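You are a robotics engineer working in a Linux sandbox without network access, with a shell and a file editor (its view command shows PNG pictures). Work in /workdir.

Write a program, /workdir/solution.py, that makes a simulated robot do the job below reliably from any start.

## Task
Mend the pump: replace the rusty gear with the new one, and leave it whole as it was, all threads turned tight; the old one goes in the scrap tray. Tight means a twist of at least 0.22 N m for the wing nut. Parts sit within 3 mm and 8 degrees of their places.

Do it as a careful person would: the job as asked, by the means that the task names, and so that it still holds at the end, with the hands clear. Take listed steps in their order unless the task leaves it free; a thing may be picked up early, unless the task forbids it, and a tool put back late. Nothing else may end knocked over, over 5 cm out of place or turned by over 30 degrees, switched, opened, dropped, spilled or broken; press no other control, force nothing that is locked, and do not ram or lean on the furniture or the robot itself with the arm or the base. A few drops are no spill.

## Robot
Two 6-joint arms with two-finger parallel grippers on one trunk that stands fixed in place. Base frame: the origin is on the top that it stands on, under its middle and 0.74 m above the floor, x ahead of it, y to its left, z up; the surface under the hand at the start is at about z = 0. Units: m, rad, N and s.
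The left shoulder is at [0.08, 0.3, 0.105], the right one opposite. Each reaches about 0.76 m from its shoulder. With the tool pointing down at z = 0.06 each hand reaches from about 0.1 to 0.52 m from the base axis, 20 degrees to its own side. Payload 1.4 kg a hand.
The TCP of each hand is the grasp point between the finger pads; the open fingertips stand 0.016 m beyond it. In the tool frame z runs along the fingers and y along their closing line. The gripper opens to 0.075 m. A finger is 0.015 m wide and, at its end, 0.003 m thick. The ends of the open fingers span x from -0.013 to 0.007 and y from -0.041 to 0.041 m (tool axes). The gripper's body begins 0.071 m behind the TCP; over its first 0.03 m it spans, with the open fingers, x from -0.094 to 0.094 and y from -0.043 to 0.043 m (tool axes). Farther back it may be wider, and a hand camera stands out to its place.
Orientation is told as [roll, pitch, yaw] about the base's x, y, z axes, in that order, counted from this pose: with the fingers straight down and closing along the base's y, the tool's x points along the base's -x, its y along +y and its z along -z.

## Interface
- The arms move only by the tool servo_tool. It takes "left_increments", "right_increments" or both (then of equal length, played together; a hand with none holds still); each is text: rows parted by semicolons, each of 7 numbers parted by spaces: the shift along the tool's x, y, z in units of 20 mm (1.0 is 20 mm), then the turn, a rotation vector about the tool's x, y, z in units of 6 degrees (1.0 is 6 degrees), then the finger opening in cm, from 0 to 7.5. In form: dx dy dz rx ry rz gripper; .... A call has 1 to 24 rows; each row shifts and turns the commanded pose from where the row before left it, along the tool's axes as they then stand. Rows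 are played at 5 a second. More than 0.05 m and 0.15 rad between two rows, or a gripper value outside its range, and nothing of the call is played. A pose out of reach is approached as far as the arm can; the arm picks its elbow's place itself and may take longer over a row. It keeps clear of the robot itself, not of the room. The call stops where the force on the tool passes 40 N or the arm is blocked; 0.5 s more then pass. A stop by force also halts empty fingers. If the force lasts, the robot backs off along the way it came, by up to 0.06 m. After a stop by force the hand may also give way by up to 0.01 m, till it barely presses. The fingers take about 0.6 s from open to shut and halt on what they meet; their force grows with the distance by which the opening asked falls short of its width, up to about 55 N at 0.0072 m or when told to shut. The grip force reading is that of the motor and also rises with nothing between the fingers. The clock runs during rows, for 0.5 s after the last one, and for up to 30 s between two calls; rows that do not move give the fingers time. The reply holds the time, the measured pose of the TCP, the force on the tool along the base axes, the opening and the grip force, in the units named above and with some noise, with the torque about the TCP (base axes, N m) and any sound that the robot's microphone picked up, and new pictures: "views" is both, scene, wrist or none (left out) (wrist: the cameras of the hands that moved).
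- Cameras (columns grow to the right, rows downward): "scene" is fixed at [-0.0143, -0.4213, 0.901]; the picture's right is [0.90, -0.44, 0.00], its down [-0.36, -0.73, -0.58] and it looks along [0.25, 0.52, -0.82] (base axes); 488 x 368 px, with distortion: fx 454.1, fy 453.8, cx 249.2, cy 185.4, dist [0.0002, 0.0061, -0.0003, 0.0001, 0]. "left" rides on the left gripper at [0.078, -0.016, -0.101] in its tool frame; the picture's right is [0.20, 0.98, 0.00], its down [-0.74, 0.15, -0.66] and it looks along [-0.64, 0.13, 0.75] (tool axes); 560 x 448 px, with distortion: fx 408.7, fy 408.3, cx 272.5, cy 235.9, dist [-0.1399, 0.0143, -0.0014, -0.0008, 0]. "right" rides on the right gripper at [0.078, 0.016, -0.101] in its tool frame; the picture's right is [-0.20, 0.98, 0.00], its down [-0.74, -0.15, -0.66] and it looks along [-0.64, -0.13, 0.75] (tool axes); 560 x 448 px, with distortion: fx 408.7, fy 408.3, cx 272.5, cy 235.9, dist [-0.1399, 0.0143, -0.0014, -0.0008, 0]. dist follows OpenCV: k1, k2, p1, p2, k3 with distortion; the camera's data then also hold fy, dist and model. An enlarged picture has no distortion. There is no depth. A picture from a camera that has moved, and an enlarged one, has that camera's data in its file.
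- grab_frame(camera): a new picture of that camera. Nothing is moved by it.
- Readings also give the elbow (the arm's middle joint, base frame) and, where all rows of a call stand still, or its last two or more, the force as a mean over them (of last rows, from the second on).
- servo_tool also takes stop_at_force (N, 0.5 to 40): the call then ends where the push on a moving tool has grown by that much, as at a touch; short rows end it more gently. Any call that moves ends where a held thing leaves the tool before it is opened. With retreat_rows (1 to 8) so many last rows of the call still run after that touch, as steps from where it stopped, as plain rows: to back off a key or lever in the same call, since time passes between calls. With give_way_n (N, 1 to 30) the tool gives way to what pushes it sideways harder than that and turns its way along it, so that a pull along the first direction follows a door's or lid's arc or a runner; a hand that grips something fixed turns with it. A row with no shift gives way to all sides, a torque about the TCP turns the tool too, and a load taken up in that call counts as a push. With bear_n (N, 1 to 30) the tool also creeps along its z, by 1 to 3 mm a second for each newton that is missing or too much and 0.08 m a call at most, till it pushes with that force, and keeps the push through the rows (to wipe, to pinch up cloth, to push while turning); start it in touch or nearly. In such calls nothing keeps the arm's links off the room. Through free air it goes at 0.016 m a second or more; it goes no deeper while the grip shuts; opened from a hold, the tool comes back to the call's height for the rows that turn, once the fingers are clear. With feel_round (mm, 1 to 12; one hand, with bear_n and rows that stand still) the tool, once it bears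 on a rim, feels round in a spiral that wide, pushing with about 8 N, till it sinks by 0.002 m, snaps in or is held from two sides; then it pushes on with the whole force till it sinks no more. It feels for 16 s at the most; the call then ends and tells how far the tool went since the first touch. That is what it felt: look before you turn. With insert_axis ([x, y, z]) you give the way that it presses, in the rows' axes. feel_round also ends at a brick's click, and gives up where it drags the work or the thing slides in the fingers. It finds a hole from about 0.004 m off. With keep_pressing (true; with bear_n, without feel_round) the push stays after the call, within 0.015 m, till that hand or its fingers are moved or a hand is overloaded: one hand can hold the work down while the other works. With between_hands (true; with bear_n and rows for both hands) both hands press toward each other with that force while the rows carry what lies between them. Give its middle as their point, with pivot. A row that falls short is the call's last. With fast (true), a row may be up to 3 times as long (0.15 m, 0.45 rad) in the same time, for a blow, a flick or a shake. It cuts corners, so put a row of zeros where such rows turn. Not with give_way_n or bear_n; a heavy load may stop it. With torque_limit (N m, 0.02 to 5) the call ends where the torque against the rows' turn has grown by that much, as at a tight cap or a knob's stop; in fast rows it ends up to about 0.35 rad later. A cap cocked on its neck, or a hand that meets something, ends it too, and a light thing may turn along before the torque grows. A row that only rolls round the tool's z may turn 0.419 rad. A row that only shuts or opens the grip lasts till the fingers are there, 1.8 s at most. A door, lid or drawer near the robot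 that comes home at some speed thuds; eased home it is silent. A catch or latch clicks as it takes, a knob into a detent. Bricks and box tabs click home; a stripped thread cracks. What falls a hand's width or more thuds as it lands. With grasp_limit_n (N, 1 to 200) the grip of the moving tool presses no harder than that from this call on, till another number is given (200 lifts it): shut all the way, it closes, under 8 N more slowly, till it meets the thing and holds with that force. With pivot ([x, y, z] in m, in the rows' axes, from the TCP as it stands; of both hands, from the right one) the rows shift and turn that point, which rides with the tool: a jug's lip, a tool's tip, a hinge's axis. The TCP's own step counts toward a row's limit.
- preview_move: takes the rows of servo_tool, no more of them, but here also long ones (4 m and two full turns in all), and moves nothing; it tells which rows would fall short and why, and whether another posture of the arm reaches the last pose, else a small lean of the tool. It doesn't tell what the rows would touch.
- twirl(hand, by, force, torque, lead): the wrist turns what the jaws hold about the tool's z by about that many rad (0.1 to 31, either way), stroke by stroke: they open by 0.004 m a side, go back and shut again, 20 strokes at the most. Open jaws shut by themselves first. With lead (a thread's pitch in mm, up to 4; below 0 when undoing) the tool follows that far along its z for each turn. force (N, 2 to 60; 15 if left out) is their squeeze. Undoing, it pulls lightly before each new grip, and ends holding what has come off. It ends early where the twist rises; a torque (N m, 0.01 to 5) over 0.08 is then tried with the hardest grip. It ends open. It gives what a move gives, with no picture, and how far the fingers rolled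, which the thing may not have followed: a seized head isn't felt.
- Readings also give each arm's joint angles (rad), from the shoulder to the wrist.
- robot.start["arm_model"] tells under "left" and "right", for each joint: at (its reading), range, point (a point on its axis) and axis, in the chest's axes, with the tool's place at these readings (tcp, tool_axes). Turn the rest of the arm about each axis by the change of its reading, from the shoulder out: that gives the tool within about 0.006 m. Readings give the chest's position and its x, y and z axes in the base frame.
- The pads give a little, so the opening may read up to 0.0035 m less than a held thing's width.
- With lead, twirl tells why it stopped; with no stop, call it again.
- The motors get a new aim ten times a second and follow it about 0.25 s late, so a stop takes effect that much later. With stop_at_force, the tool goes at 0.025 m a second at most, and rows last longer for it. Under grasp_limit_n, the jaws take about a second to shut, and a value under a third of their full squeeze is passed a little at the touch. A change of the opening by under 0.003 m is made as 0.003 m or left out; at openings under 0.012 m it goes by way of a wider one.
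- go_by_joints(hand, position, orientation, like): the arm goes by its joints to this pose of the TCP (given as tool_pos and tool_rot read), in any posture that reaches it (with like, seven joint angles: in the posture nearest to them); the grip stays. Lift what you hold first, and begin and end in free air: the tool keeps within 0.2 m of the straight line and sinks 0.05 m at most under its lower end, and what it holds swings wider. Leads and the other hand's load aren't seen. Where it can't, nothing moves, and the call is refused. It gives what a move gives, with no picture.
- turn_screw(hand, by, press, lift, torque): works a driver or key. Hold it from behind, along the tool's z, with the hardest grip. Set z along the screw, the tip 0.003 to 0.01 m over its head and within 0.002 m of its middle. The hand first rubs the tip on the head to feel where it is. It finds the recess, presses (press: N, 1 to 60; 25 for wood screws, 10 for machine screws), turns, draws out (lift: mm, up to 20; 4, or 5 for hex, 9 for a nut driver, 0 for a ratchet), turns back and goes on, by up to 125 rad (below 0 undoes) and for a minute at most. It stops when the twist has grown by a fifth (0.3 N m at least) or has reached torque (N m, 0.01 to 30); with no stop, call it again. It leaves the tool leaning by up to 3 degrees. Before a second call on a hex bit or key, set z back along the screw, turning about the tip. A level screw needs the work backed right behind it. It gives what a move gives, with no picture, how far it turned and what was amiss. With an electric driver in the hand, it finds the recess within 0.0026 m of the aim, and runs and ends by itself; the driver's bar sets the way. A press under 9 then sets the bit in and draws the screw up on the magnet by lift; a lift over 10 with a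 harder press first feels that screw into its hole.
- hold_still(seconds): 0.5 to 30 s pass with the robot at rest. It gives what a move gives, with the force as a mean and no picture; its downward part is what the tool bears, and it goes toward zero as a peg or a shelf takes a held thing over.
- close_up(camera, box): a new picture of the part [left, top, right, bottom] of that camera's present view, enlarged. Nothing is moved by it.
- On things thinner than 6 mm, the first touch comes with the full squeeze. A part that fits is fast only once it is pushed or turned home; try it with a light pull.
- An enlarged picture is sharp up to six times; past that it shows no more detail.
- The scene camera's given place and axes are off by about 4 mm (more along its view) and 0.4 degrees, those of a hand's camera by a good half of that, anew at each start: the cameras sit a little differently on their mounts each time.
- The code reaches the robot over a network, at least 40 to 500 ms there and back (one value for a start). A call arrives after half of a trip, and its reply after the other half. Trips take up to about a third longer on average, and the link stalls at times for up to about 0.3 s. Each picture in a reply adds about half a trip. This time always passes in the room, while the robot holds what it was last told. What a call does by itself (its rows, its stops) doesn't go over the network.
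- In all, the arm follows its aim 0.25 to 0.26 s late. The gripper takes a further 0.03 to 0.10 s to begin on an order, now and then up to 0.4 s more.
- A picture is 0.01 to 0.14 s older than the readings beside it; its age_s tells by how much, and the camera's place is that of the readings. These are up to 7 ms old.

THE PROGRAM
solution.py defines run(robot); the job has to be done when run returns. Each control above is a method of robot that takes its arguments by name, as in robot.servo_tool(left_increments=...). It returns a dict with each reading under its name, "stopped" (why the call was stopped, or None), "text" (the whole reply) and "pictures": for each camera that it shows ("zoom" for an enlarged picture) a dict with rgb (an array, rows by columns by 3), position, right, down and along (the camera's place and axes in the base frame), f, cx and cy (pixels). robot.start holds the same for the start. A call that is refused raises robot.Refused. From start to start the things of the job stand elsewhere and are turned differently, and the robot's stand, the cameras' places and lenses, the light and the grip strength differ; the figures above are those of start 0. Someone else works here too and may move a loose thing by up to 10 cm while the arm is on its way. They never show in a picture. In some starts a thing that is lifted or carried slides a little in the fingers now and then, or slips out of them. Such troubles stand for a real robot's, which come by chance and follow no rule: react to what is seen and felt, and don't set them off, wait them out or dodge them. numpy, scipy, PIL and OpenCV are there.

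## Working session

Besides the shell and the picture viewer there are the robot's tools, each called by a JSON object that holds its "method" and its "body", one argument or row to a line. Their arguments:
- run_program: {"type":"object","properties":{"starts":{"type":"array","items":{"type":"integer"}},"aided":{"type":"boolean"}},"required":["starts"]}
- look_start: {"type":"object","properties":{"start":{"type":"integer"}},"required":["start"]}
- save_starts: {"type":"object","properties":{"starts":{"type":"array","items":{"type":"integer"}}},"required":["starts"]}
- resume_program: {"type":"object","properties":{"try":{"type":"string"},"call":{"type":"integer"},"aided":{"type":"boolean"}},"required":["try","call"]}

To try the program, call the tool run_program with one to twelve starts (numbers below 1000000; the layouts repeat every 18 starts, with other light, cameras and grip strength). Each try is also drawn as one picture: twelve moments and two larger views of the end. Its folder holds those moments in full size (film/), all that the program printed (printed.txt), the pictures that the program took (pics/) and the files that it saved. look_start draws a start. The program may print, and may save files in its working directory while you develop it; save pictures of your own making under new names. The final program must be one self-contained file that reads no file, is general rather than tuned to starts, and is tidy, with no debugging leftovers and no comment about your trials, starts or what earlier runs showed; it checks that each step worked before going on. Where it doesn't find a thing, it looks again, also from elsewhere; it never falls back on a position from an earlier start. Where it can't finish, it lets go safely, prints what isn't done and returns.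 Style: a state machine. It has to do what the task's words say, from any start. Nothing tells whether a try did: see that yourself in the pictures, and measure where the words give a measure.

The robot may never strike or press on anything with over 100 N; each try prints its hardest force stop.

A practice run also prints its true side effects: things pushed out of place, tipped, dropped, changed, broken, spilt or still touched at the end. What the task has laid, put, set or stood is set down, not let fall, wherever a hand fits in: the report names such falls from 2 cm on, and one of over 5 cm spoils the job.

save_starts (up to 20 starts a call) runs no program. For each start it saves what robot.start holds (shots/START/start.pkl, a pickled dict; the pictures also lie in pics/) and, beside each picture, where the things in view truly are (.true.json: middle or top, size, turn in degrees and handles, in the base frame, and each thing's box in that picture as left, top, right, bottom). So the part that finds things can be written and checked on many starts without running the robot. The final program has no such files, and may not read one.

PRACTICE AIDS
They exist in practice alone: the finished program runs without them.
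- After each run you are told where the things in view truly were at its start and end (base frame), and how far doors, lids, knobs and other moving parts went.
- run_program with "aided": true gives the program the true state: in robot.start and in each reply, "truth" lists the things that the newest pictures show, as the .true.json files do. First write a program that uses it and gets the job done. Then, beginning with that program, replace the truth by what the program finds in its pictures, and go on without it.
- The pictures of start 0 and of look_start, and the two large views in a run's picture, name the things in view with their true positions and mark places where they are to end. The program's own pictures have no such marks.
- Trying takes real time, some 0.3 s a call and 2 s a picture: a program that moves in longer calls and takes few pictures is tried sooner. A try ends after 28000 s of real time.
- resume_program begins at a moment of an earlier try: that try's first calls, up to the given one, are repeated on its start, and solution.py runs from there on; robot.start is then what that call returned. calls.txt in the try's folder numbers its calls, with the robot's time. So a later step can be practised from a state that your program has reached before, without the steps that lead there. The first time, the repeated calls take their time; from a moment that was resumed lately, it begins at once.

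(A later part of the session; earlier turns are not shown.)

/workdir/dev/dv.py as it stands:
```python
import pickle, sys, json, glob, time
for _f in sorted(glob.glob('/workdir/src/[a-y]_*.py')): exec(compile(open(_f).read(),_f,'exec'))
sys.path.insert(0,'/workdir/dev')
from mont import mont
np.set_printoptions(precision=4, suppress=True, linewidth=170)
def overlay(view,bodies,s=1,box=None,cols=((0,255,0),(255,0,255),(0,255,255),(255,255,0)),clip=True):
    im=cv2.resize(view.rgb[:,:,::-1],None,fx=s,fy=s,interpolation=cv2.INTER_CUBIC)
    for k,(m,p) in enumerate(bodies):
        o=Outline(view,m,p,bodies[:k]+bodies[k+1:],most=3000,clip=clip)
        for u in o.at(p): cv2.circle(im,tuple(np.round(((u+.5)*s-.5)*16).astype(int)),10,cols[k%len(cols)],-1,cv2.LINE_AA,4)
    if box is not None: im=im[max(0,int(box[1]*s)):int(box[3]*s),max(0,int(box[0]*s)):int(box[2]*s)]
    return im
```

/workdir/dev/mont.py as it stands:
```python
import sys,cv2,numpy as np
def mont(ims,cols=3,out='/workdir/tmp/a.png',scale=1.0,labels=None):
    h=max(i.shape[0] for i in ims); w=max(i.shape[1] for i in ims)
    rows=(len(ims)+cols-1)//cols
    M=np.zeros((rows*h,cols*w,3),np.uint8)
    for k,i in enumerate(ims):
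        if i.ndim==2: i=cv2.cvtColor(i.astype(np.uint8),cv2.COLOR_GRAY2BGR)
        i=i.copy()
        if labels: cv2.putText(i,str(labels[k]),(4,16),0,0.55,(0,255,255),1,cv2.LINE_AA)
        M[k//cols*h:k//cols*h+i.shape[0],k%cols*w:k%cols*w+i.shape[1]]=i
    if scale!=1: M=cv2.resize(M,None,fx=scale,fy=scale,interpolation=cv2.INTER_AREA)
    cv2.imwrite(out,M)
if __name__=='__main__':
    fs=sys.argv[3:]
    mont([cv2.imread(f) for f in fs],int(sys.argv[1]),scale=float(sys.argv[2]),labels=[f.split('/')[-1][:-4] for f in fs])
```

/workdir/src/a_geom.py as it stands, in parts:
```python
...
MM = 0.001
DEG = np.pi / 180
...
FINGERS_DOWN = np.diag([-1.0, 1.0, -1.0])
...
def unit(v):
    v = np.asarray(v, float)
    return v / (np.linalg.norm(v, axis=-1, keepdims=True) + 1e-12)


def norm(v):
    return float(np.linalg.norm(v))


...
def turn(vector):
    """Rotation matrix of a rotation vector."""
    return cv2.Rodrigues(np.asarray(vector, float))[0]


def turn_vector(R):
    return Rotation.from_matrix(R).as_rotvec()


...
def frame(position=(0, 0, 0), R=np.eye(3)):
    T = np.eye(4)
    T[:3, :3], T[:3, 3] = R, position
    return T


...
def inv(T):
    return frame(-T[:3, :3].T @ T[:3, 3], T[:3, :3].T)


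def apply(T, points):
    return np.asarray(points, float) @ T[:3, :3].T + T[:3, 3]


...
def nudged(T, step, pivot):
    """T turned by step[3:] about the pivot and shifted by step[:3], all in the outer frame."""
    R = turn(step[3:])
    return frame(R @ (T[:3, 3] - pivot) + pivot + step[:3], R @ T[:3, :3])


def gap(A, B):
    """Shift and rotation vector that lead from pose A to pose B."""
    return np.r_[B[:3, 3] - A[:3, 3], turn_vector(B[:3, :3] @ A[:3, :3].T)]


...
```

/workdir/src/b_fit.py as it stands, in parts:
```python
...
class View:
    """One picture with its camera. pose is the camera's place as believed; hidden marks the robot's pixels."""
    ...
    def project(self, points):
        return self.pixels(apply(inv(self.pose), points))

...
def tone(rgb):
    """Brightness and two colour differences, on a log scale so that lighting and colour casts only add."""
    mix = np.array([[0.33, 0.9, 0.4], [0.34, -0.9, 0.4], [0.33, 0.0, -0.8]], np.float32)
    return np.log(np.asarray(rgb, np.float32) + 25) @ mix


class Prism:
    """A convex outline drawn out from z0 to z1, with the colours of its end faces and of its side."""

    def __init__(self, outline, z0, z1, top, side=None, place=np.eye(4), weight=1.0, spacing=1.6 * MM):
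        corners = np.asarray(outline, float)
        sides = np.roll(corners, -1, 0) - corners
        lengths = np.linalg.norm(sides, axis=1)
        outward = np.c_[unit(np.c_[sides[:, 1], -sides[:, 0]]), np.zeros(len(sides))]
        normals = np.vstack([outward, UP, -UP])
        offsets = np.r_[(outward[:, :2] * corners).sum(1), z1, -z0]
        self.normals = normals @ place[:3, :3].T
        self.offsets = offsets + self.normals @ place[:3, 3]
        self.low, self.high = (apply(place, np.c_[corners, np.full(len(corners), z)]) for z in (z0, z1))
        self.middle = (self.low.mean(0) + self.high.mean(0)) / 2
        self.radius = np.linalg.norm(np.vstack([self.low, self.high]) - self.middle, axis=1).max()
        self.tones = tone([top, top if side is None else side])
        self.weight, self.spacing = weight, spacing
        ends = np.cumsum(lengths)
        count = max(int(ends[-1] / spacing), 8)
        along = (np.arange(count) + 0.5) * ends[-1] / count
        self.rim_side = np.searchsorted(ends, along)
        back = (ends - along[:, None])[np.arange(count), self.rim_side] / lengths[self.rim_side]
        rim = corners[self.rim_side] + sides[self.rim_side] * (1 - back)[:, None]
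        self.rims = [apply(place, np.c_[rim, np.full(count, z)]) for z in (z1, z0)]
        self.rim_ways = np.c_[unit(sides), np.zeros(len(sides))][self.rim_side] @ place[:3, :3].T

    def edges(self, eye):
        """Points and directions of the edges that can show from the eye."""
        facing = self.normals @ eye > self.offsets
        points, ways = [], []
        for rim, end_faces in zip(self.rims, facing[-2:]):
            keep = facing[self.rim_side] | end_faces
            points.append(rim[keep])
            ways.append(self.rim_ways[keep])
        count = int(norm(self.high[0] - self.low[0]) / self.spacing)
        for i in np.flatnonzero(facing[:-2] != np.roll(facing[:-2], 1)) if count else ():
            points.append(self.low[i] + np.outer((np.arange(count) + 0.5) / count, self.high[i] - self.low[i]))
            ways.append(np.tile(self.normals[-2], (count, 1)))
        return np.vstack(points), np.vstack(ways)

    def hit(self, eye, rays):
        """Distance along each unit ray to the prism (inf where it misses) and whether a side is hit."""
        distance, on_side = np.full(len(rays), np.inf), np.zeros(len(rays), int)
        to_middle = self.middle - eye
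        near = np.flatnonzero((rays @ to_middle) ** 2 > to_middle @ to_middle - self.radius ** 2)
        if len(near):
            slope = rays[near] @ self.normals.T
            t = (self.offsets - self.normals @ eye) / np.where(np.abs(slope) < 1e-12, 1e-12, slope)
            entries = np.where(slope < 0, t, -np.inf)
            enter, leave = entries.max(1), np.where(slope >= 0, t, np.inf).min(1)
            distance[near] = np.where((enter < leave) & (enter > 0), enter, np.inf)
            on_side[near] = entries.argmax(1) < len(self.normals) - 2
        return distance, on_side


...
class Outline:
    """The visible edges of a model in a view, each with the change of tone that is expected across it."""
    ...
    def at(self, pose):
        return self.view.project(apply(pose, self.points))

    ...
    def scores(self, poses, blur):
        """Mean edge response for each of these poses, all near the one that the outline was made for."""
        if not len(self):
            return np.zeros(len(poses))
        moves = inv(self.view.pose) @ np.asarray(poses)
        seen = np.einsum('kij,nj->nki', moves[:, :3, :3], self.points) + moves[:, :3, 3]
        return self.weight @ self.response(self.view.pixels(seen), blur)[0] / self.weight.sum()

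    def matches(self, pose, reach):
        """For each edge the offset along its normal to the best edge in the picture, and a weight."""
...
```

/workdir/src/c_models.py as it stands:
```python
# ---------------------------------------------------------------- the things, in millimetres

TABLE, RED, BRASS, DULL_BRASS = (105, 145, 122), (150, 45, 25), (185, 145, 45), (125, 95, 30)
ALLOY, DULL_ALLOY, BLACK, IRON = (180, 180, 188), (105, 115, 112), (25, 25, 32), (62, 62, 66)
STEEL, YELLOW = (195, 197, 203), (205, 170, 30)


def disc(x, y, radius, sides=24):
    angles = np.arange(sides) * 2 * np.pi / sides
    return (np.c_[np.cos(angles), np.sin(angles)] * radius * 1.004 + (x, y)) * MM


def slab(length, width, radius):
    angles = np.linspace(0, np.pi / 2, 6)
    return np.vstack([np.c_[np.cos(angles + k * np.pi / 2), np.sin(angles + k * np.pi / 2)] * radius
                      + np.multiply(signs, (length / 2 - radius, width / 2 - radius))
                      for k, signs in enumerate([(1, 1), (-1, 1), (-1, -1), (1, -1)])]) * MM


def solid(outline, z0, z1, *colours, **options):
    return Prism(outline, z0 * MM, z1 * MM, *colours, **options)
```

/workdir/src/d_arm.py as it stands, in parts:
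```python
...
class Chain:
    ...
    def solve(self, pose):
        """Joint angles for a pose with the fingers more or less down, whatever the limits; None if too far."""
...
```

{"method": "run_program", "body": {
  "starts": [1,19]
}}

```text
start 1: the program ran to its end; ended at 95 s after 64 calls; force stops 0; side effects: none; picture: runs/005_start1/film.png
truly, at the start (base frame, m): drive gear middle [0.34, 0.135, 0.058], turned -90.0 degrees; new gear middle [0.252, 0.019, 0.033], turned 174.0 degrees; wear plate middle [0.34, 0.12, 0.059], turned -90.0 degrees; pump cover middle [0.34, 0.12, 0.077], turned -90.0 degrees; thick washer middle [0.34, 0.182, 0.089], turned -90.0 degrees; thick washer middle [0.34, 0.058, 0.089], turned -90.0 degrees; wing nut middle [0.34, 0.182, 0.104], turned -90.0 degrees; wing nut middle [0.34, 0.058, 0.104], turned -90.0 degrees; scrap top [0.41, -0.156, 0.004], turned -93.0 degrees; scrap tray middle [0.41, -0.156, 0.018], turned -93.0 degrees; gear block middle [0.26, -0.145, 0.013], turned -90.0 degrees; pump leaflet middle [0.64, 0.008, 0.133], turned -88.0 degrees; wiper roll middle [0.64, 0.62, 0.095], turned -90.0 degrees
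truly, at the end (base frame, m): drive gear middle [0.34, 0.135, 0.058], turned -90.0 degrees; new gear middle [0.252, 0.019, 0.033], turned 174.0 degrees; wear plate middle [0.34, 0.12, 0.059], turned -90.0 degrees; pump cover middle [0.34, 0.12, 0.077], turned -90.0 degrees; thick washer middle [0.34, 0.182, 0.089], turned -90.0 degrees; thick washer middle [0.34, 0.058, 0.089], turned -90.0 degrees; wing nut middle [0.34, 0.182, 0.104], turned -90.0 degrees; wing nut middle [0.34, 0.058, 0.104], turned -90.0 degrees; scrap top [0.41, -0.156, 0.004], turned -93.0 degrees; gear block middle [0.26, -0.145, 0.013], turned -90.0 degrees; scrap tray middle [0.41, -0.156, 0.018], turned -93.0 degrees; pump leaflet middle [0.64, 0.008, 0.133], turned -88.0 degrees
.4 [319.7 122.5 149.5] [0.  0.1 0. ] F [-2.5  0.9 -1.4] T [-0.04 -0.03  0.  ] w 0.0748 0.1 
hys    t=71.4 [319.9 124.8 150.1] [0. 0. 0.] F [ 2.6 -1.2  0.3] T [-0.04  0.01  0.05] w 0.0748 0.0 
hys    t=72.5 [319.9 127.3 150.4] [0.  0.  0.1] F [ 3.6 -2.5  0.9] T [-0.03 -0.01  0.01] w 0.0748 0.1 
hys    t=73.6 [319.1 126.  149.7] [ 0.1  0.1 -0.2] F [ 0.1  0.9 -1.1] T [-0.01 -0.02 -0.01] w 0.0748 0.1 
hys    t=74.6 [319.4 123.2 151.1] [-0.1 -0.2 -0.3] F [-2.8  2.8 -2. ] T [ 0.02 -0.04  0.  ] w 0.0748 0.1 
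hys    t=75.7 [319.  120.3 150.9] [-0.1 -0.2 -0.4] F [-3.7  2.9 -1.8] T [ 0.02  0.01 -0.06] w 0.0748 0.1 
hys    t=76.8 [318.9 116.4 150.8] [-0.2 -0.2 -0.4] F [-1.4  2.1 -1.3] T [-0.05 -0.02 -0.03] w 0.0748 0.0 
hys    t=77.8 [320.7 113.2 150.9] [-0.2 -0.3 -0.4] F [-3.1  2.1 -1.6] T [-0.03  0.02 -0.02] w 0.0748 0.1 
hys    t=78.9 [320.4 110.5 149.8] [-0.1 -0.2 -0.3] F [-2.7  2.1 -2.1] T [ 0.01  0.02 -0.03] w 0.0748 0.1 
hys    t=80.0 [320.3 112.3 149.4] [ 0.   0.  -0.1] F [ 2.  -1.5  1.9] T [-0.01  0.   -0.02] w 0.0748 0.0 
hys    t=81.0 [319.9 115.6 150.3] [-0.1  0.   0. ] F [ 3.7 -2.   1.1] T [-0.03 -0.01 -0.02] w 0.0748 0.1 
hys    t=82.1 [319.8 118.  149.7] [0.  0.1 0. ] F [ 2.5 -1.5  1.3] T [ 0.05 -0.01  0.  ] w 0.0748 0.0 
hys    t=83.1 [319.2 119.3 147.2] [0.1 0.2 0. ] F [ 2.9 -2.6  1.5] T [0.02 0.06 0.01] w 0.0748 0.0 
hys    t=84.2 [319.1 119.6 143.9] [0.1 0.2 0. ] F [ 2.8 -1.2  1.1] T [0.02 0.01 0.08] w 0.0748 0.1 
hys    t=85.2 [319.1 119.4 141.2] [ 0.1  0.2 -0.1] F [ 1.8 -0.8  1. ] T [0.01 0.05 0.02] w 0.0748 0.0 
hys    t=86.3 [319.9 118.5 143.5] [-0.1 -0.1 -0.1] F [-1.5  0.4 -1.2] T [-0.01  0.04  0.01] w 0.0748 0.0 
hys    t=87.4 [321.  118.6 147.9] [-0.2 -0.3  0. ] F [-3.3  1.5 -1.1] T [ 0.02 -0.01 -0.05] w 0.0748 0.1 
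hys    t=88.4 [320.3 118.9 150.2] [-0.1 -0.2 -0.1] F [-0.9  0.9 -1.3] T [-0.03  0.01  0.  ] w 0.0748 0.0 
hys    t=89.5 [320.2 118.9 153.4] [-0.2 -0.2 -0.1] F [-2.9  1.7 -1.7] T [-0.05 -0.01 -0.02] w 0.0748 0.1 
hys    t=90.6 [319.5 119.1 156. ] [-0.2 -0.2 -0.1] F [-2.1  1.6 -1.1] T [ 0.01 -0.02  0.02] w 0.0748 0.0 
hys    t=91.7 [319.5 119.3 159. ] [-0.1 -0.2 -0.1] F [-2.3  1.1 -2.2] T [ 0.01 -0.04  0.04] w 0.0748 0.1 
hys    t=92.8 [319.  119.3 156.3] [-0.1 -0.1 -0.1] F [ 1.7 -0.2  1. ] T [-0.02  0.06 -0.04] w 0.0748 0.0 
hys    t=93.9 [319.9 119.5 154.4] [-0.1 -0.1 -0.1] F [0.5 0.2 1. ] T [-0.01  0.07  0.04] w 0.0748 0.0 
hys    t=95.0 [319.3 119.4 150.1] [ 0.1  0.1 -0.1] F [-0.8 -0.2 -0.1] T [-0.03  0.    0.03] w 0.0748 0.1

start 19: the program ran to its end; ended at 86 s after 64 calls; force stops 0; side effects: none; picture: runs/005_start19/film.png
truly, at the start (base frame, m): drive gear middle [0.34, 0.135, 0.058], turned -90.0 degrees; new gear middle [0.252, 0.019, 0.033], turned 174.0 degrees; wear plate middle [0.34, 0.12, 0.059], turned -90.0 degrees; pump cover middle [0.34, 0.12, 0.077], turned -90.0 degrees; thick washer middle [0.34, 0.182, 0.089], turned -90.0 degrees; thick washer middle [0.34, 0.058, 0.089], turned -90.0 degrees; wing nut middle [0.34, 0.182, 0.104], turned -90.0 degrees; wing nut middle [0.34, 0.058, 0.104], turned -90.0 degrees; scrap top [0.41, -0.156, 0.004], turned -93.0 degrees; scrap tray middle [0.41, -0.156, 0.018], turned -93.0 degrees; gear block middle [0.26, -0.145, 0.013], turned -90.0 degrees; pump leaflet middle [0.64, 0.008, 0.133], turned -88.0 degrees; wiper roll middle [0.64, 0.62, 0.095], turned -90.0 degrees
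truly, at the end (base frame, m): drive gear middle [0.34, 0.135, 0.058], turned -90.0 degrees; new gear middle [0.252, 0.019, 0.033], turned 174.0 degrees; wear plate middle [0.34, 0.12, 0.059], turned -90.0 degrees; pump cover middle [0.34, 0.12, 0.077], turned -90.0 degrees; thick washer middle [0.34, 0.182, 0.089], turned -90.0 degrees; thick washer middle [0.34, 0.058, 0.089], turned -90.0 degrees; wing nut middle [0.34, 0.182, 0.104], turned -90.0 degrees; wing nut middle [0.34, 0.058, 0.104], turned -90.0 degrees; scrap top [0.41, -0.156, 0.004], turned -93.0 degrees; gear block middle [0.26, -0.145, 0.013], turned -90.0 degrees; scrap tray middle [0.41, -0.156, 0.018], turned -93.0 degrees; pump leaflet middle [0.64, 0.008, 0.133], turned -88.0 degrees
2] w 0.075 0.1 
hys    t=64.8 [320.1 122.5 150.2] [ 0.1 -0.3  0. ] F [ 0.4 -0.4  0.4] T [ 0.03 -0.05  0.02] w 0.075 0.0 
hys    t=65.7 [318.7 126.3 149.1] [0.3 0.  0. ] F [ 3.9 -2.4  1.6] T [-0.02 -0.01  0.01] w 0.075 0.0 
hys    t=66.6 [319.  129.1 149.5] [0.3 0.  0.1] F [ 4.2 -2.3  1.6] T [-0.02  0.02  0.  ] w 0.075 0.0 
hys    t=67.5 [319.  127.3 150.1] [ 0.2 -0.1 -0.2] F [-1.9  1.2 -0.9] T [-0.01  0.    0.02] w 0.075 0.1 
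hys    t=68.4 [319.  124.3 150.9] [ 0.1 -0.3 -0.3] F [-2.4  1.3 -1.3] T [ 0.01  0.   -0.01] w 0.075 0.0 
hys    t=69.3 [318.9 121.4 151.3] [ 0.1 -0.3 -0.4] F [-2.2  1.9 -0.6] T [ 0.   -0.04 -0.04] w 0.075 0.1 
hys    t=70.3 [318.8 118.1 150.7] [ 0.1 -0.3 -0.4] F [-0.4  1.   0.1] T [-0.01  0.02  0.01] w 0.075 0.0 
hys    t=71.2 [319.2 114.9 150.9] [ 0.1 -0.3 -0.3] F [-2.2  1.7 -1.5] T [-0.03  0.01 -0.02] w 0.075 0.0 
hys    t=72.1 [319.3 111.9 150.9] [ 0.  -0.4 -0.3] F [-1.9  1.9  0.1] T [ 0.02 -0.01 -0.02] w 0.075 0.0 
hys    t=73.0 [320.1 113.6 150.9] [ 0.1 -0.3  0. ] F [ 1.7 -1.   1.7] T [ 0.04 -0.02  0.01] w 0.075 0.0 
hys    t=74.0 [318.9 116.9 149.5] [0.3 0.1 0. ] F [ 1.6 -0.1 -0.3] T [0.01 0.02 0.04] w 0.075 0.1 
hys    t=74.9 [319.5 119.6 149.9] [0.3 0.  0. ] F [ 3.1 -1.7  1. ] T [0.05 0.01 0.03] w 0.075 0.0 
hys    t=75.8 [319.4 120.3 147.7] [0.3 0.1 0. ] F [ 2.4 -2.3  0.5] T [0.   0.04 0.  ] w 0.075 0.1 
hys    t=76.7 [319.1 120.9 144.5] [0.3 0.1 0. ] F [ 2.  -2.8  1.1] T [ 0.02 -0.01  0.04] w 0.075 0.1 
hys    t=77.7 [318.9 120.2 141.9] [ 0.3  0.1 -0.1] F [ 1.9 -1.3  2. ] T [0.   0.03 0.02] w 0.075 0.1 
hys    t=78.6 [319.3 120.6 143.2] [0.3 0.  0. ] F [ 0.3 -0.6 -0.8] T [-0.02  0.01  0.  ] w 0.075 0.1 
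hys    t=79.6 [319.7 120.1 147.1] [ 0.1 -0.2 -0.1] F [-2.8  1.6 -2.4] T [-0.02 -0.01 -0.02] w 0.075 0.1 
hys    t=80.5 [319.4 120.1 149.8] [ 0.1 -0.2 -0.1] F [-1.4  0.7 -0.9] T [-0.03 -0.02  0.01] w 0.075 0.0 
hys    t=81.4 [319.3 120.1 153.3] [ 0.1 -0.3 -0.1] F [-2.   2.2 -2. ] T [ 0.01 -0.02  0.  ] w 0.075 0.1 
hys    t=82.3 [318.9 120.3 156.4] [ 0.1 -0.2 -0.1] F [-1.4  1.3 -0.5] T [-0.01 -0.01  0.01] w 0.075 0.0 
hys    t=83.3 [319.7 120.3 159.9] [ 0.1 -0.3 -0.1] F [-2.9  1.  -1.5] T [-0.01  0.01  0.  ] w 0.075 0.1 
hys    t=84.2 [318.4 120.9 156.8] [ 0.3  0.  -0.1] F [ 2.3 -1.7  0.8] T [ 0.01  0.03 -0.02] w 0.075 0.1 
hys    t=85.2 [318.3 120.7 153.5] [ 0.3  0.1 -0.1] F [ 2.4 -2.4  0.7] T [0.01 0.01 0.  ] w 0.075 0.1 
hys    t=86.1 [318.4 120.6 150.3] [ 0.3  0.1 -0.1] F [ 1.6 -1.   1. ] T [-0.04  0.04 -0.02] w 0.075 0.1
```

```bash
ls /workdir/runs
```

```text
002_start1
003_start13
004_start1
005_start1
005_start19
```

```bash
cd /workdir; cat > tmp/o.py <<'E'
exec(open('/workdir/dev/dv.py').read())
L=pickle.load(open('runs/005_start1/log.pkl','rb'))
ims=[]
for h in ('left','right'):
  for tag,hh,r in L:
    if tag=='fing' and hh==h and round(r[h+'_width']*100) in (7,8,3,0):
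        im=r['pictures'][h]['rgb'][:,:,::-1]; ims.append((255*(im/255.)**.6).astype(np.uint8))
mont(ims,3,scale=.9)
E
python3 tmp/o.py; grep -c UNREACH runs/005_start1/printed.txt; grep -i "reach" runs/005_start1/printed.txt | cut -c1-250 | head
```

```text
0
```

View /workdir/tmp/a.png

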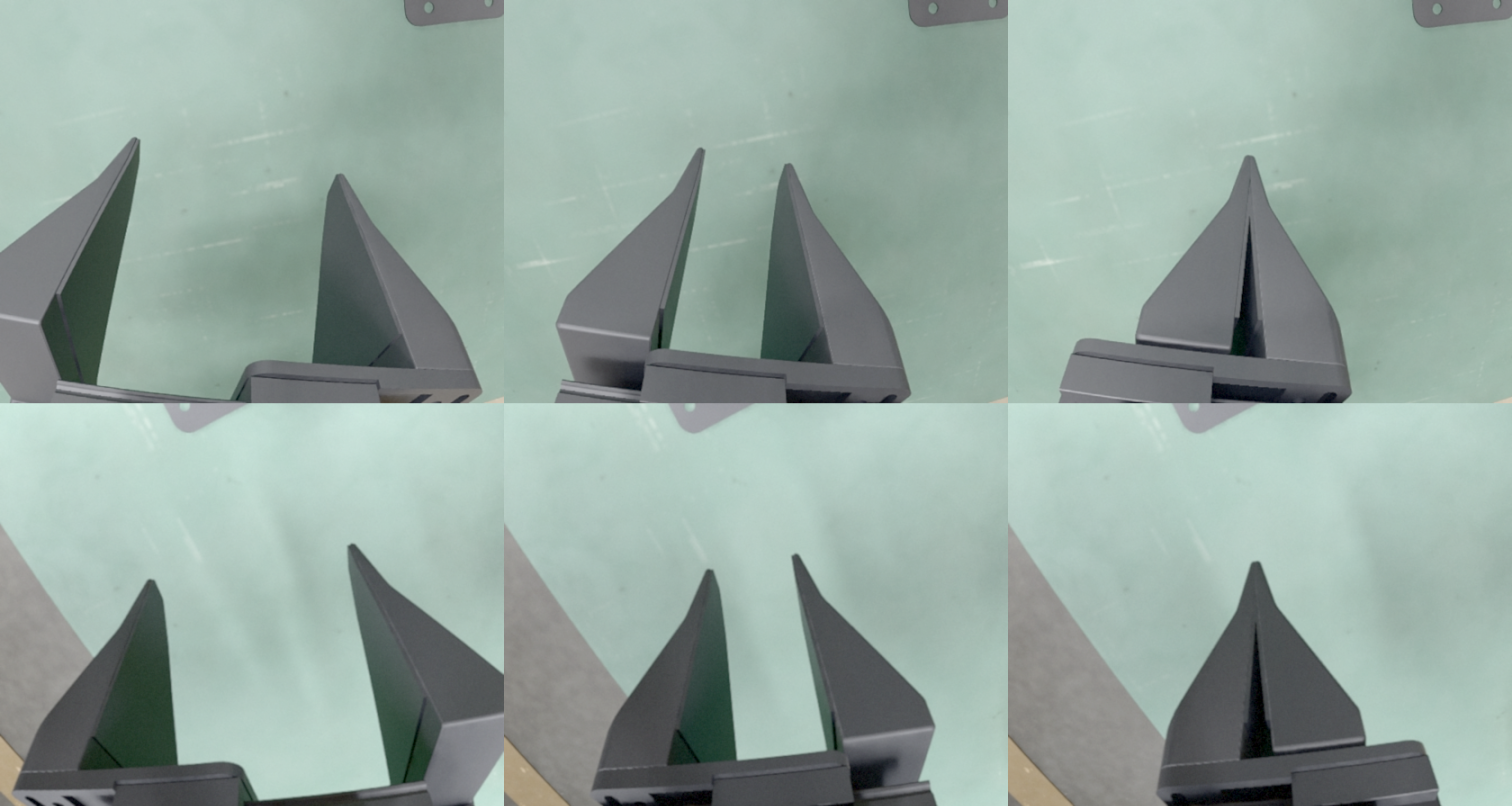

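```bash
cd /workdir; python3 - <<'E'
s=open('src/b_fit.py').read()
a=s.index('class Prism:'); b=s.index('    def hit(self')
s=s[:a]+'''class Prism:
    """A convex outline drawn out from z0 to z1 (or tapered to an upper one), with its end and side colours."""

    def __init__(self, outline, z0, z1, top, side=None, upper=None, place=np.eye(4), weight=1.0, spacing=1.6 * MM):
        self.low, self.high = (apply(place, np.c_[corners, np.full(len(corners), z)])
                               for corners, z in ((outline, z0), (outline if upper is None else upper, z1)))
        sides, axis = np.roll(self.low, -1, 0) - self.low, place[:3, 2]
        self.normals = np.vstack([unit(np.cross(sides, self.high - self.low)), axis, -axis])
        self.offsets = (self.normals * np.vstack([self.low, self.high[0], self.low[0]])).sum(1)
        self.middle = (self.low.mean(0) + self.high.mean(0)) / 2
        self.radius = np.linalg.norm(np.vstack([self.low, self.high]) - self.middle, axis=1).max()
        self.tones = tone([top, top if side is None else side])
        self.weight, self.spacing = weight, spacing
        ends = np.r_[0, np.cumsum(np.linalg.norm(sides, axis=1))]
        count = max(int(ends[-1] / spacing), 8)
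        steps = np.interp((np.arange(count) + 0.5) * ends[-1] / count, ends, np.arange(len(ends)))
        self.rim_side, share = steps.astype(int), (steps % 1)[:, None]
        self.rims = [ring[self.rim_side] * (1 - share) + np.roll(ring, -1, 0)[self.rim_side] * share
                     for ring in (self.high, self.low)]
        self.rim_ways = unit(sides)[self.rim_side]

    def edges(self, eye):
        """Points and directions of the edges that can show from the eye."""
        facing = self.normals @ eye > self.offsets
        points, ways = [], []
        for rim, end_faces in zip(self.rims, facing[-2:]):
            keep = facing[self.rim_side] | end_faces
            points.append(rim[keep])
            ways.append(self.rim_ways[keep])
        for i in np.flatnonzero(facing[:-2] != np.roll(facing[:-2], 1)):
            way = self.high[i] - self.low[i]
            count = int(norm(way) / self.spacing)
            points.append(self.low[i] + np.outer((np.arange(count) + 0.5) / max(count, 1), way))
            ways.append(np.tile(unit(way), (count, 1)))
        return np.vstack(points), np.vstack(ways)

'''+s[b:]
open('src/b_fit.py','w').write(s)
E
cat >> src/c_models.py <<'E'


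def box(x0, x1, y0, y1):
    (x0, x1), (y0, y1) = sorted((x0, x1)), sorted((y0, y1))
    return np.array([(x1, y1), (x0, y1), (x0, y0), (x1, y0)]) * MM
E
cat >> dev/dv.py <<'E'
from scipy.spatial import cKDTree
def calibrate(items,d,free,iters=5,reach=(6,4,3,2.5,2.5),dprior=3.0,verbose=True):
    """items: dicts view, build(d)->model, pose, doubt, pivot, group (shared correction in the model's outer frame), others"""
    d=dict(d); n=len(free)
    for it in items: it.setdefault('prior',it['pose'].copy())
    for k in range(iters):
        rc=reach[min(k,len(reach)-1)]
        groups={}
        for i,it in enumerate(items): groups.setdefault(it.get('group',i),len(groups))
        N=n+6*len(groups); A=np.zeros((N,N)); b=np.zeros(N); tot=[]; done=set()
        for i,it in enumerate(items):
            v,pose=it['view'],it['pose']; ot=it.get('others',())
            o=Outline(v,it['build'](d),pose,ot,most=5000)
            if len(o)<8: continue
            off,w=o.matches(pose,rc); here=o.at(pose); c=apply(pose,it['pivot'])
            J=np.zeros((len(o),N)); g=n+6*groups[it.get('group',i)]
            for j,st in enumerate(np.eye(6)*1e-5): J[:,g+j]=((o.at(nudged(pose,st,c))-here)*o.normals).sum(1)/1e-5
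            key=np.c_[here,o.normals[:,0]**2*8,o.normals[:,0]*o.normals[:,1]*16,o.owner*50,o.points*1500]
            for j,f in enumerate(free):
                e=dict(d); e[f]+=.15; o2=Outline(v,it['build'](e),pose,ot,most=5000); h2=o2.at(pose)
                dist,ix=cKDTree(np.c_[h2,o2.normals[:,0]**2*8,o2.normals[:,0]*o2.normals[:,1]*16,o2.owner*50,o2.points*1500]).query(key)
                nn=unit(o.normals+o2.normals[ix]*np.sign((o.normals*o2.normals[ix]).sum(1))[:,None])
                x=((h2[ix]-here)*nn).sum(1)/.15; J[:,j]=np.where((dist<6)&(np.abs(x)<8),x,0)
            w=w/(1+(off/(.35*rc))**2)**2/4
            A+=J.T@(J*w[:,None]); b+=J.T@(w*off); tot.append((o.scores([pose],.8)[0],np.sqrt((w*off**2).sum()/w.sum())))
            if g not in done:
                done.add(g); S=np.diag(1/np.array(it['doubt'])**2); A[g:g+6,g:g+6]+=S
                b[g:g+6]+=S@np.r_[apply(it['prior'],it['pivot'])-c,gap(pose,it['prior'])[3:]]
        A[:n,:n]+=np.eye(n)/dprior**2; A+=np.eye(N)*1e-9
        x=np.linalg.solve(A,b)
        for j,f in enumerate(free): d[f]+=np.clip(x[j],-3,3)
        for i,it in enumerate(items):
            g=n+6*groups[it.get('group',i)]; it['pose']=nudged(it['pose'],x[g:g+6],apply(it['pose'],it['pivot']))
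        if verbose: print(k,np.mean(tot,0))
    sd=np.sqrt(np.diag(np.linalg.inv(A))[:n])
    print({f:'%.2f+-%.2f'%(d[f],s) for f,s in zip(free,sd)})
    return d
def readT(r,h): return frame(r[h+'_tool_pos'],Rotation.from_euler('xyz',r[h+'_tool_rot']).as_matrix()@FINGERS_DOWN)
E
cat > tmp/o.py <<'E'
exec(open('/workdir/dev/dv.py').read())
# camera in tool frame, over all starts
for h in ('left','right'):
    X=[]
    for s in range(18):
        st=pickle.load(open(f'shots/{s}/start.pkl','rb')); v=View(st['pictures'][h]); T=inv(readT(st,h))@v.pose
        X.append(np.r_[T[:3,3]*1e3,turn_vector(T[:3,:3])/DEG,v.f,v.centre,v.dist[:2],st[h+'_width']*1e3])
    print(h); print(np.array(X)[:7]); print(np.std(X,0))
L=pickle.load(open('runs/005_start1/log.pkl','rb'))
for tag,h,r in L[:30]:
    if h in r.get('pictures',{}):
        v=View(r['pictures'][h]); T=inv(readT(r,h))@v.pose; print(tag,h,T[:3,3]*1e3,r[h+'_width'],r[h+'_tool_rot'])
E
python3 tmp/o.py
```

```text
left
[[  77.0101  -15.7645 -101.0532  -34.3096  -27.9251   74.7489  408.7     408.3     272.      235.4      -0.1399    0.0143   75.    ]
 [  79.1461  -16.6667 -100.9558  -34.3994  -27.9497   74.7394  408.7     408.3     272.      235.4      -0.1399    0.0143   75.1   ]
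 [  77.5021  -15.0572 -101.0809  -34.2783  -27.9385   74.71    408.7     408.3     272.      235.4      -0.1399    0.0143   75.    ]
 [  78.5516  -16.969  -100.7595  -34.3157  -27.9647   74.6949  408.7     408.3     272.      235.4      -0.1399    0.0143   75.    ]
 [  78.3711  -15.0113 -100.8618  -34.3352  -28.1052   74.7017  408.7     408.3     272.      235.4      -0.1399    0.0143   74.9   ]
 [  77.2626  -16.2936 -100.7904  -34.3876  -28.0159   74.7719  408.7     408.3     272.      235.4      -0.1399    0.0143   75.1   ]
 [  77.2471  -16.6723 -100.8726  -34.3018  -27.9058   74.6601  408.7     408.3     272.      235.4      -0.1399    0.0143   75.1   ]]
[0.8266 0.7224 0.1342 0.0588 0.0662 0.0414 0.     0.     0.     0.     0.     0.     0.0577]
right
[[  78.0775   16.6103 -100.7672  -29.487   -36.1822   96.8379  408.7     408.3     272.      235.4      -0.1399    0.0143   75.    ]
 [  78.1759   16.0112 -100.7347  -29.4436  -36.245    96.9016  408.7     408.3     272.      235.4      -0.1399    0.0143   75.1   ]
 [  78.3809   16.7092 -100.7859  -29.522   -36.2877   96.8509  408.7     408.3     272.      235.4      -0.1399    0.0143   75.    ]
 [  78.0762   16.0085 -100.7014  -29.5449  -36.2528   96.8797  408.7     408.3     272.      235.4      -0.1399    0.0143   75.    ]
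 [  78.3574   16.3146 -100.8127  -29.5161  -36.3609   96.8841  408.7     408.3     272.      235.4      -0.1399    0.0143   74.9   ]
 [  78.3466   16.3652 -100.5443  -29.6393  -36.2334   96.9348  408.7     408.3     272.      235.4      -0.1399    0.0143   75.1   ]
 [  78.325    16.3751 -101.0123  -29.5226  -36.2452   96.9186  408.7     408.3     272.      235.4      -0.1399    0.0143   75.1   ]]
[0.1595 0.2533 0.1201 0.0679 0.0625 0.0466 0.     0.     0.     0.     0.     0.     0.0577]
fing left [  78.8756  -15.395  -100.6687] 0.0751 [0.004, 0.293, 1.19]
fing right [  78.18     16.1749 -100.8744] 0.0751 [-0.003, 0.295, -0.303]
fing left [  78.7312  -15.1815 -100.607 ] 0.06 [0.004, 0.293, 1.187]
fing right [  78.2271   16.0952 -100.8598] 0.06 [-0.003, 0.295, -0.302]
fing left [  78.7579  -15.4587 -100.5843] 0.0449 [0.003, 0.293, 1.19]
fing right [  78.3979   16.135  -100.8009] 0.0449 [-0.002, 0.297, -0.304]
fing left [  78.8141  -15.3195 -100.5669] 0.0299 [0.003, 0.293, 1.189]
fing right [  78.4265   16.2304 -100.7923] 0.0299 [-0.002, 0.297, -0.304]
fing left [  78.5381  -15.3479 -100.8591] 0.0151 [0.003, 0.293, 1.194]
fing right [  78.3353   16.2603 -100.8203] 0.0151 [-0.002, 0.297, -0.304]
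fing left [  78.5435  -15.3471 -100.8575] 0.0 [0.003, 0.293, 1.192]
fing right [  78.4265   16.2304 -100.7923] 0.0 [-0.002, 0.297, -0.304]
view left [  79.1635  -16.1102 -100.9208] 0.0748 [-0.002, -0.096, -0.008]
view left [  79.0717  -16.6917 -100.8303] 0.0748 [0.01, -0.002, -0.594]
view left [  78.2952  -17.1238 -100.8536] 0.0748 [-0.002, 0.004, -1.302]
view left [  77.9504  -16.8689 -100.6   ] 0.0748 [0.0, 0.0, -2.0]
view left [  77.7763  -16.8665 -100.9169] 0.0748 [-0.005, 0.0, -2.4]
view left [  78.2335  -17.2807 -100.801 ] 0.0748 [0.004, -0.107, -1.574]
view left [  78.6759  -15.7751 -101.0157] 0.0748 [0.004, 0.007, 0.595]
view left [  78.6423  -15.5091 -100.9364] 0.0748 [0.0, -0.003, 1.105]
view left [  79.0795  -16.3028 -100.9171] 0.0748 [0.0, -0.004, 0.005]
view left [  79.2959  -16.4041 -100.7768] 0.0748 [-0.005, -0.007, 0.0]
hys left [  78.9946  -16.1051 -100.9762] 0.0748 [-0.005, -0.007, 0.0]
hys left [  79.1945  -16.2051 -100.9771] 0.0748 [-0.005, -0.007, 0.0]
```

```bash
cd /workdir; cat > tmp/o.py <<'E'
exec(open('/workdir/dev/dv.py').read())
MOUNT={'left':frame([.0782,-.0162,-.1008],turn(np.array([-34.34,-27.97,74.72])*DEG)),'right':frame([.0782,.0162,-.1008],turn(np.array([-29.52,-36.25,96.88])*DEG))}
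L=pickle.load(open('runs/005_start1/log.pkl','rb'))
v=View(L[4][2]['pictures']['left']); v.pose=MOUNT['left']
from scipy.optimize import least_squares
def tri(name,obs):
    f=lambda X: np.concatenate([v.project(np.array([X[0],s*(w/2+X[1]),X[2]])*MM)-np.array(u)/.9 for s,w,u in obs])
    r=least_squares(f,[0,0,0.]); print(name,r.x,np.abs(r.fun).max())
tri('tip',[(-1,75,(137,138)),(1,75,(340,174)),(-1,30,(198,148)),(1,30,(284,163))])
tri('far',[(-1,75,(139,165)),(1,75,(328,197))])
tri('knee',[(-1,75,(98,180)),(1,75,(372,220)),(-1,0,(220,203)),(1,0,(261,208))])
tri('shoulder',[(1,75,(455,322)),(-1,30,(63,297)),(1,30,(385,311)),(-1,0,(135,305))])
tri('base',[(-1,30,(53,324)),(-1,0,(128,341))])
tri('padnear',[(-1,75,(60,292)),(1,75,(402,334)),(1,30,(318,326))])
f=lambda X:0
for nm,s,u in (('farbaseL',-1,(96,385)),('farbaseR',1,(313,362))):
    r=least_squares(lambda X:v.project(np.array([X[0],s*37.5,X[1]])*MM)-np.array(u)/.9,[0,0.]); print(nm,r.x)
E
python3 tmp/o.py
```

```text
tip [-2.0858  4.3906 28.3064] 5.678957692696372
far [-18.5858   6.1386  32.822 ] 0.3558953383092103
knee [ 1.6053  8.3568 -6.9114] 10.285017832233564
shoulder [ -4.6529  29.5284 -44.3497] 15.889413309939698
base [ 10.4163  25.4678 -64.4662] 3.192332626728728
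padnear [ -2.6401   7.9031 -47.982 ] 8.914945913629424
farbaseL [-32.8219 -57.9115]
farbaseR [-49.5706 -34.2177]
```

```bash
cd /workdir; cat > tmp/fing.py <<'E'
exec(open('/workdir/dev/dv.py').read())
MOUNT={'left':frame([.0782,-.0162,-.1008],turn(np.array([-34.34,-27.97,74.72])*DEG)),'right':frame([.0782,.0162,-.1008],turn(np.array([-29.52,-36.25,96.88])*DEG))}
def fingers(d,w):
    M=[]
    for s in (-1,1):
        lv=[(d['z%d'%k],box(d['a%d'%k],d['b%d'%k],s*(w/2+d['i%d'%k]),s*(w/2+d['t%d'%k]))) for k in range(4)]
        for k in range(3): M.append(solid(lv[k+1][1],lv[k+1][0],lv[k][0],(40,42,42),upper=lv[k][1],spacing=(.5,1.5,2)[k]*MM,weight=(1,1,.3)[k]))
    return M
d=dict(z0=16,a0=-8,b0=5,i0=0,t0=2.5, z1=-8,a1=-17,b1=6,i1=0,t1=6, z2=-48,a2=-32,b2=6,i2=0,t2=24, z3=-62,a3=-37,b3=10,i3=0,t3=24)
items=[]
def add(pic,h,w,g):
    v=View(pic); v.pose=MOUNT[h]; v.hidden[375:]=True
    items.append(dict(view=v,build=lambda d,w=w:fingers(d,w),pose=np.eye(4),doubt=[.0023]*3+[.3*DEG]*3,pivot=(0,0,0),group=g,w=w))
for run in ('005_start1','005_start19'):
    for tag,h,r in pickle.load(open(f'runs/{run}/log.pkl','rb')):
        if tag=='fing' and round(r[h+'_width']*1000/15) in(5,3,1,0): add(r['pictures'][h],h,r[h+'_width']*1e3,(run,h))
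for s in range(18):
    st=pickle.load(open(f'shots/{s}/start.pkl','rb'))
    for h in MOUNT: add(st['pictures'][h],h,75,(s,h))
free=[k for k in d if k not in('z0','z3','i3')]
d=calibrate(items,d,free,iters=9,reach=(24,20,14,10,6,4,3,2.5))
print({k:round(float(v),2) for k,v in d.items()})
G={it['group']:gap(np.eye(4),it['pose']) for it in items}
for h in MOUNT:
    X=np.array([v for k,v in G.items() if k[1]==h])*[1e3,1e3,1e3,57,57,57]; print(h,X.mean(0),X.std(0)); print(X[:5])
mont([overlay(it['view'],[(it['build'](d),it['pose'])]) for it in [items[i] for i in (0,3,4,7,20,31)]],3,scale=.9)
E
time python3 tmp/fing.py
```

```text
0 [0.1853 4.2939]
1 [0.5983 1.4019]
2 [0.6319 0.962 ]
3 [0.6391 0.7711]
4 [0.6444 0.5825]
5 [0.6422 0.4809]
6 [0.6439 0.3993]
7 [0.6425 0.3396]
8 [0.6456 0.3185]
{'a0': '-5.14+-0.33', 'b0': '6.33+-0.34', 'i0': '0.12+-0.03', 't0': '2.83+-0.04', 'z1': '-8.15+-0.18', 'a1': '-25.81+-0.38', 'b1': '6.25+-0.35', 'i1': '0.40+-0.05', 't1': '7.10+-0.07', 'z2': '-55.34+-0.96', 'a2': '-59.00+-1.44', 'b2': '6.75+-0.39', 'i2': '3.69+-0.15', 't2': '25.35+-0.38', 'a3': '-35.89+-2.99', 'b3': '8.53+-1.21', 't3': '24.30+-0.30'}
{'z0': 16.0, 'a0': -5.14, 'b0': 6.33, 'i0': 0.12, 't0': 2.83, 'z1': -8.15, 'a1': -25.81, 'b1': 6.25, 'i1': 0.4, 't1': 7.1, 'z2': -55.34, 'a2': -59.0, 'b2': 6.75, 'i2': 3.69, 't2': 25.35, 'z3': -62.0, 'a3': -35.89, 'b3': 8.53, 'i3': 0.0, 't3': 24.3}
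left [ 0.3722 -0.0184 -1.4733  0.0569  0.0455 -0.0758] [1.8506 1.5429 2.277  0.108  0.0883 0.1161]
[[-0.5219 -2.4724 -0.2205  0.1368  0.2004  0.1444]
 [ 1.0694  0.1387 -4.9237 -0.1137 -0.056  -0.1591]
 [ 2.8929  0.5542 -3.0345 -0.0656  0.0688 -0.0276]
 [-0.5835 -2.5379 -0.3409  0.0677  0.1346  0.0122]
 [ 2.8341  2.7735 -2.6628 -0.0466 -0.135  -0.0888]]
right [-0.1682 -0.3282 -1.387  -0.0344  0.0018  0.1083] [2.5775 1.3695 2.5897 0.0792 0.0707 0.0943]
[[-2.5231  1.6733  0.7229  0.0161  0.1023  0.0092]
 [ 2.2478 -0.0101 -3.0906 -0.0124 -0.0676  0.1443]
 [ 3.6732 -0.0759 -7.0635 -0.2197 -0.0287  0.2666]
 [-2.4766  1.6943  0.6577 -0.0146  0.0769  0.0036]
 [ 0.8217 -0.0998 -0.7269  0.0325 -0.0961 -0.0553]]
real	0m47.516s
user	1m28.338s
sys	0m0.631s
```

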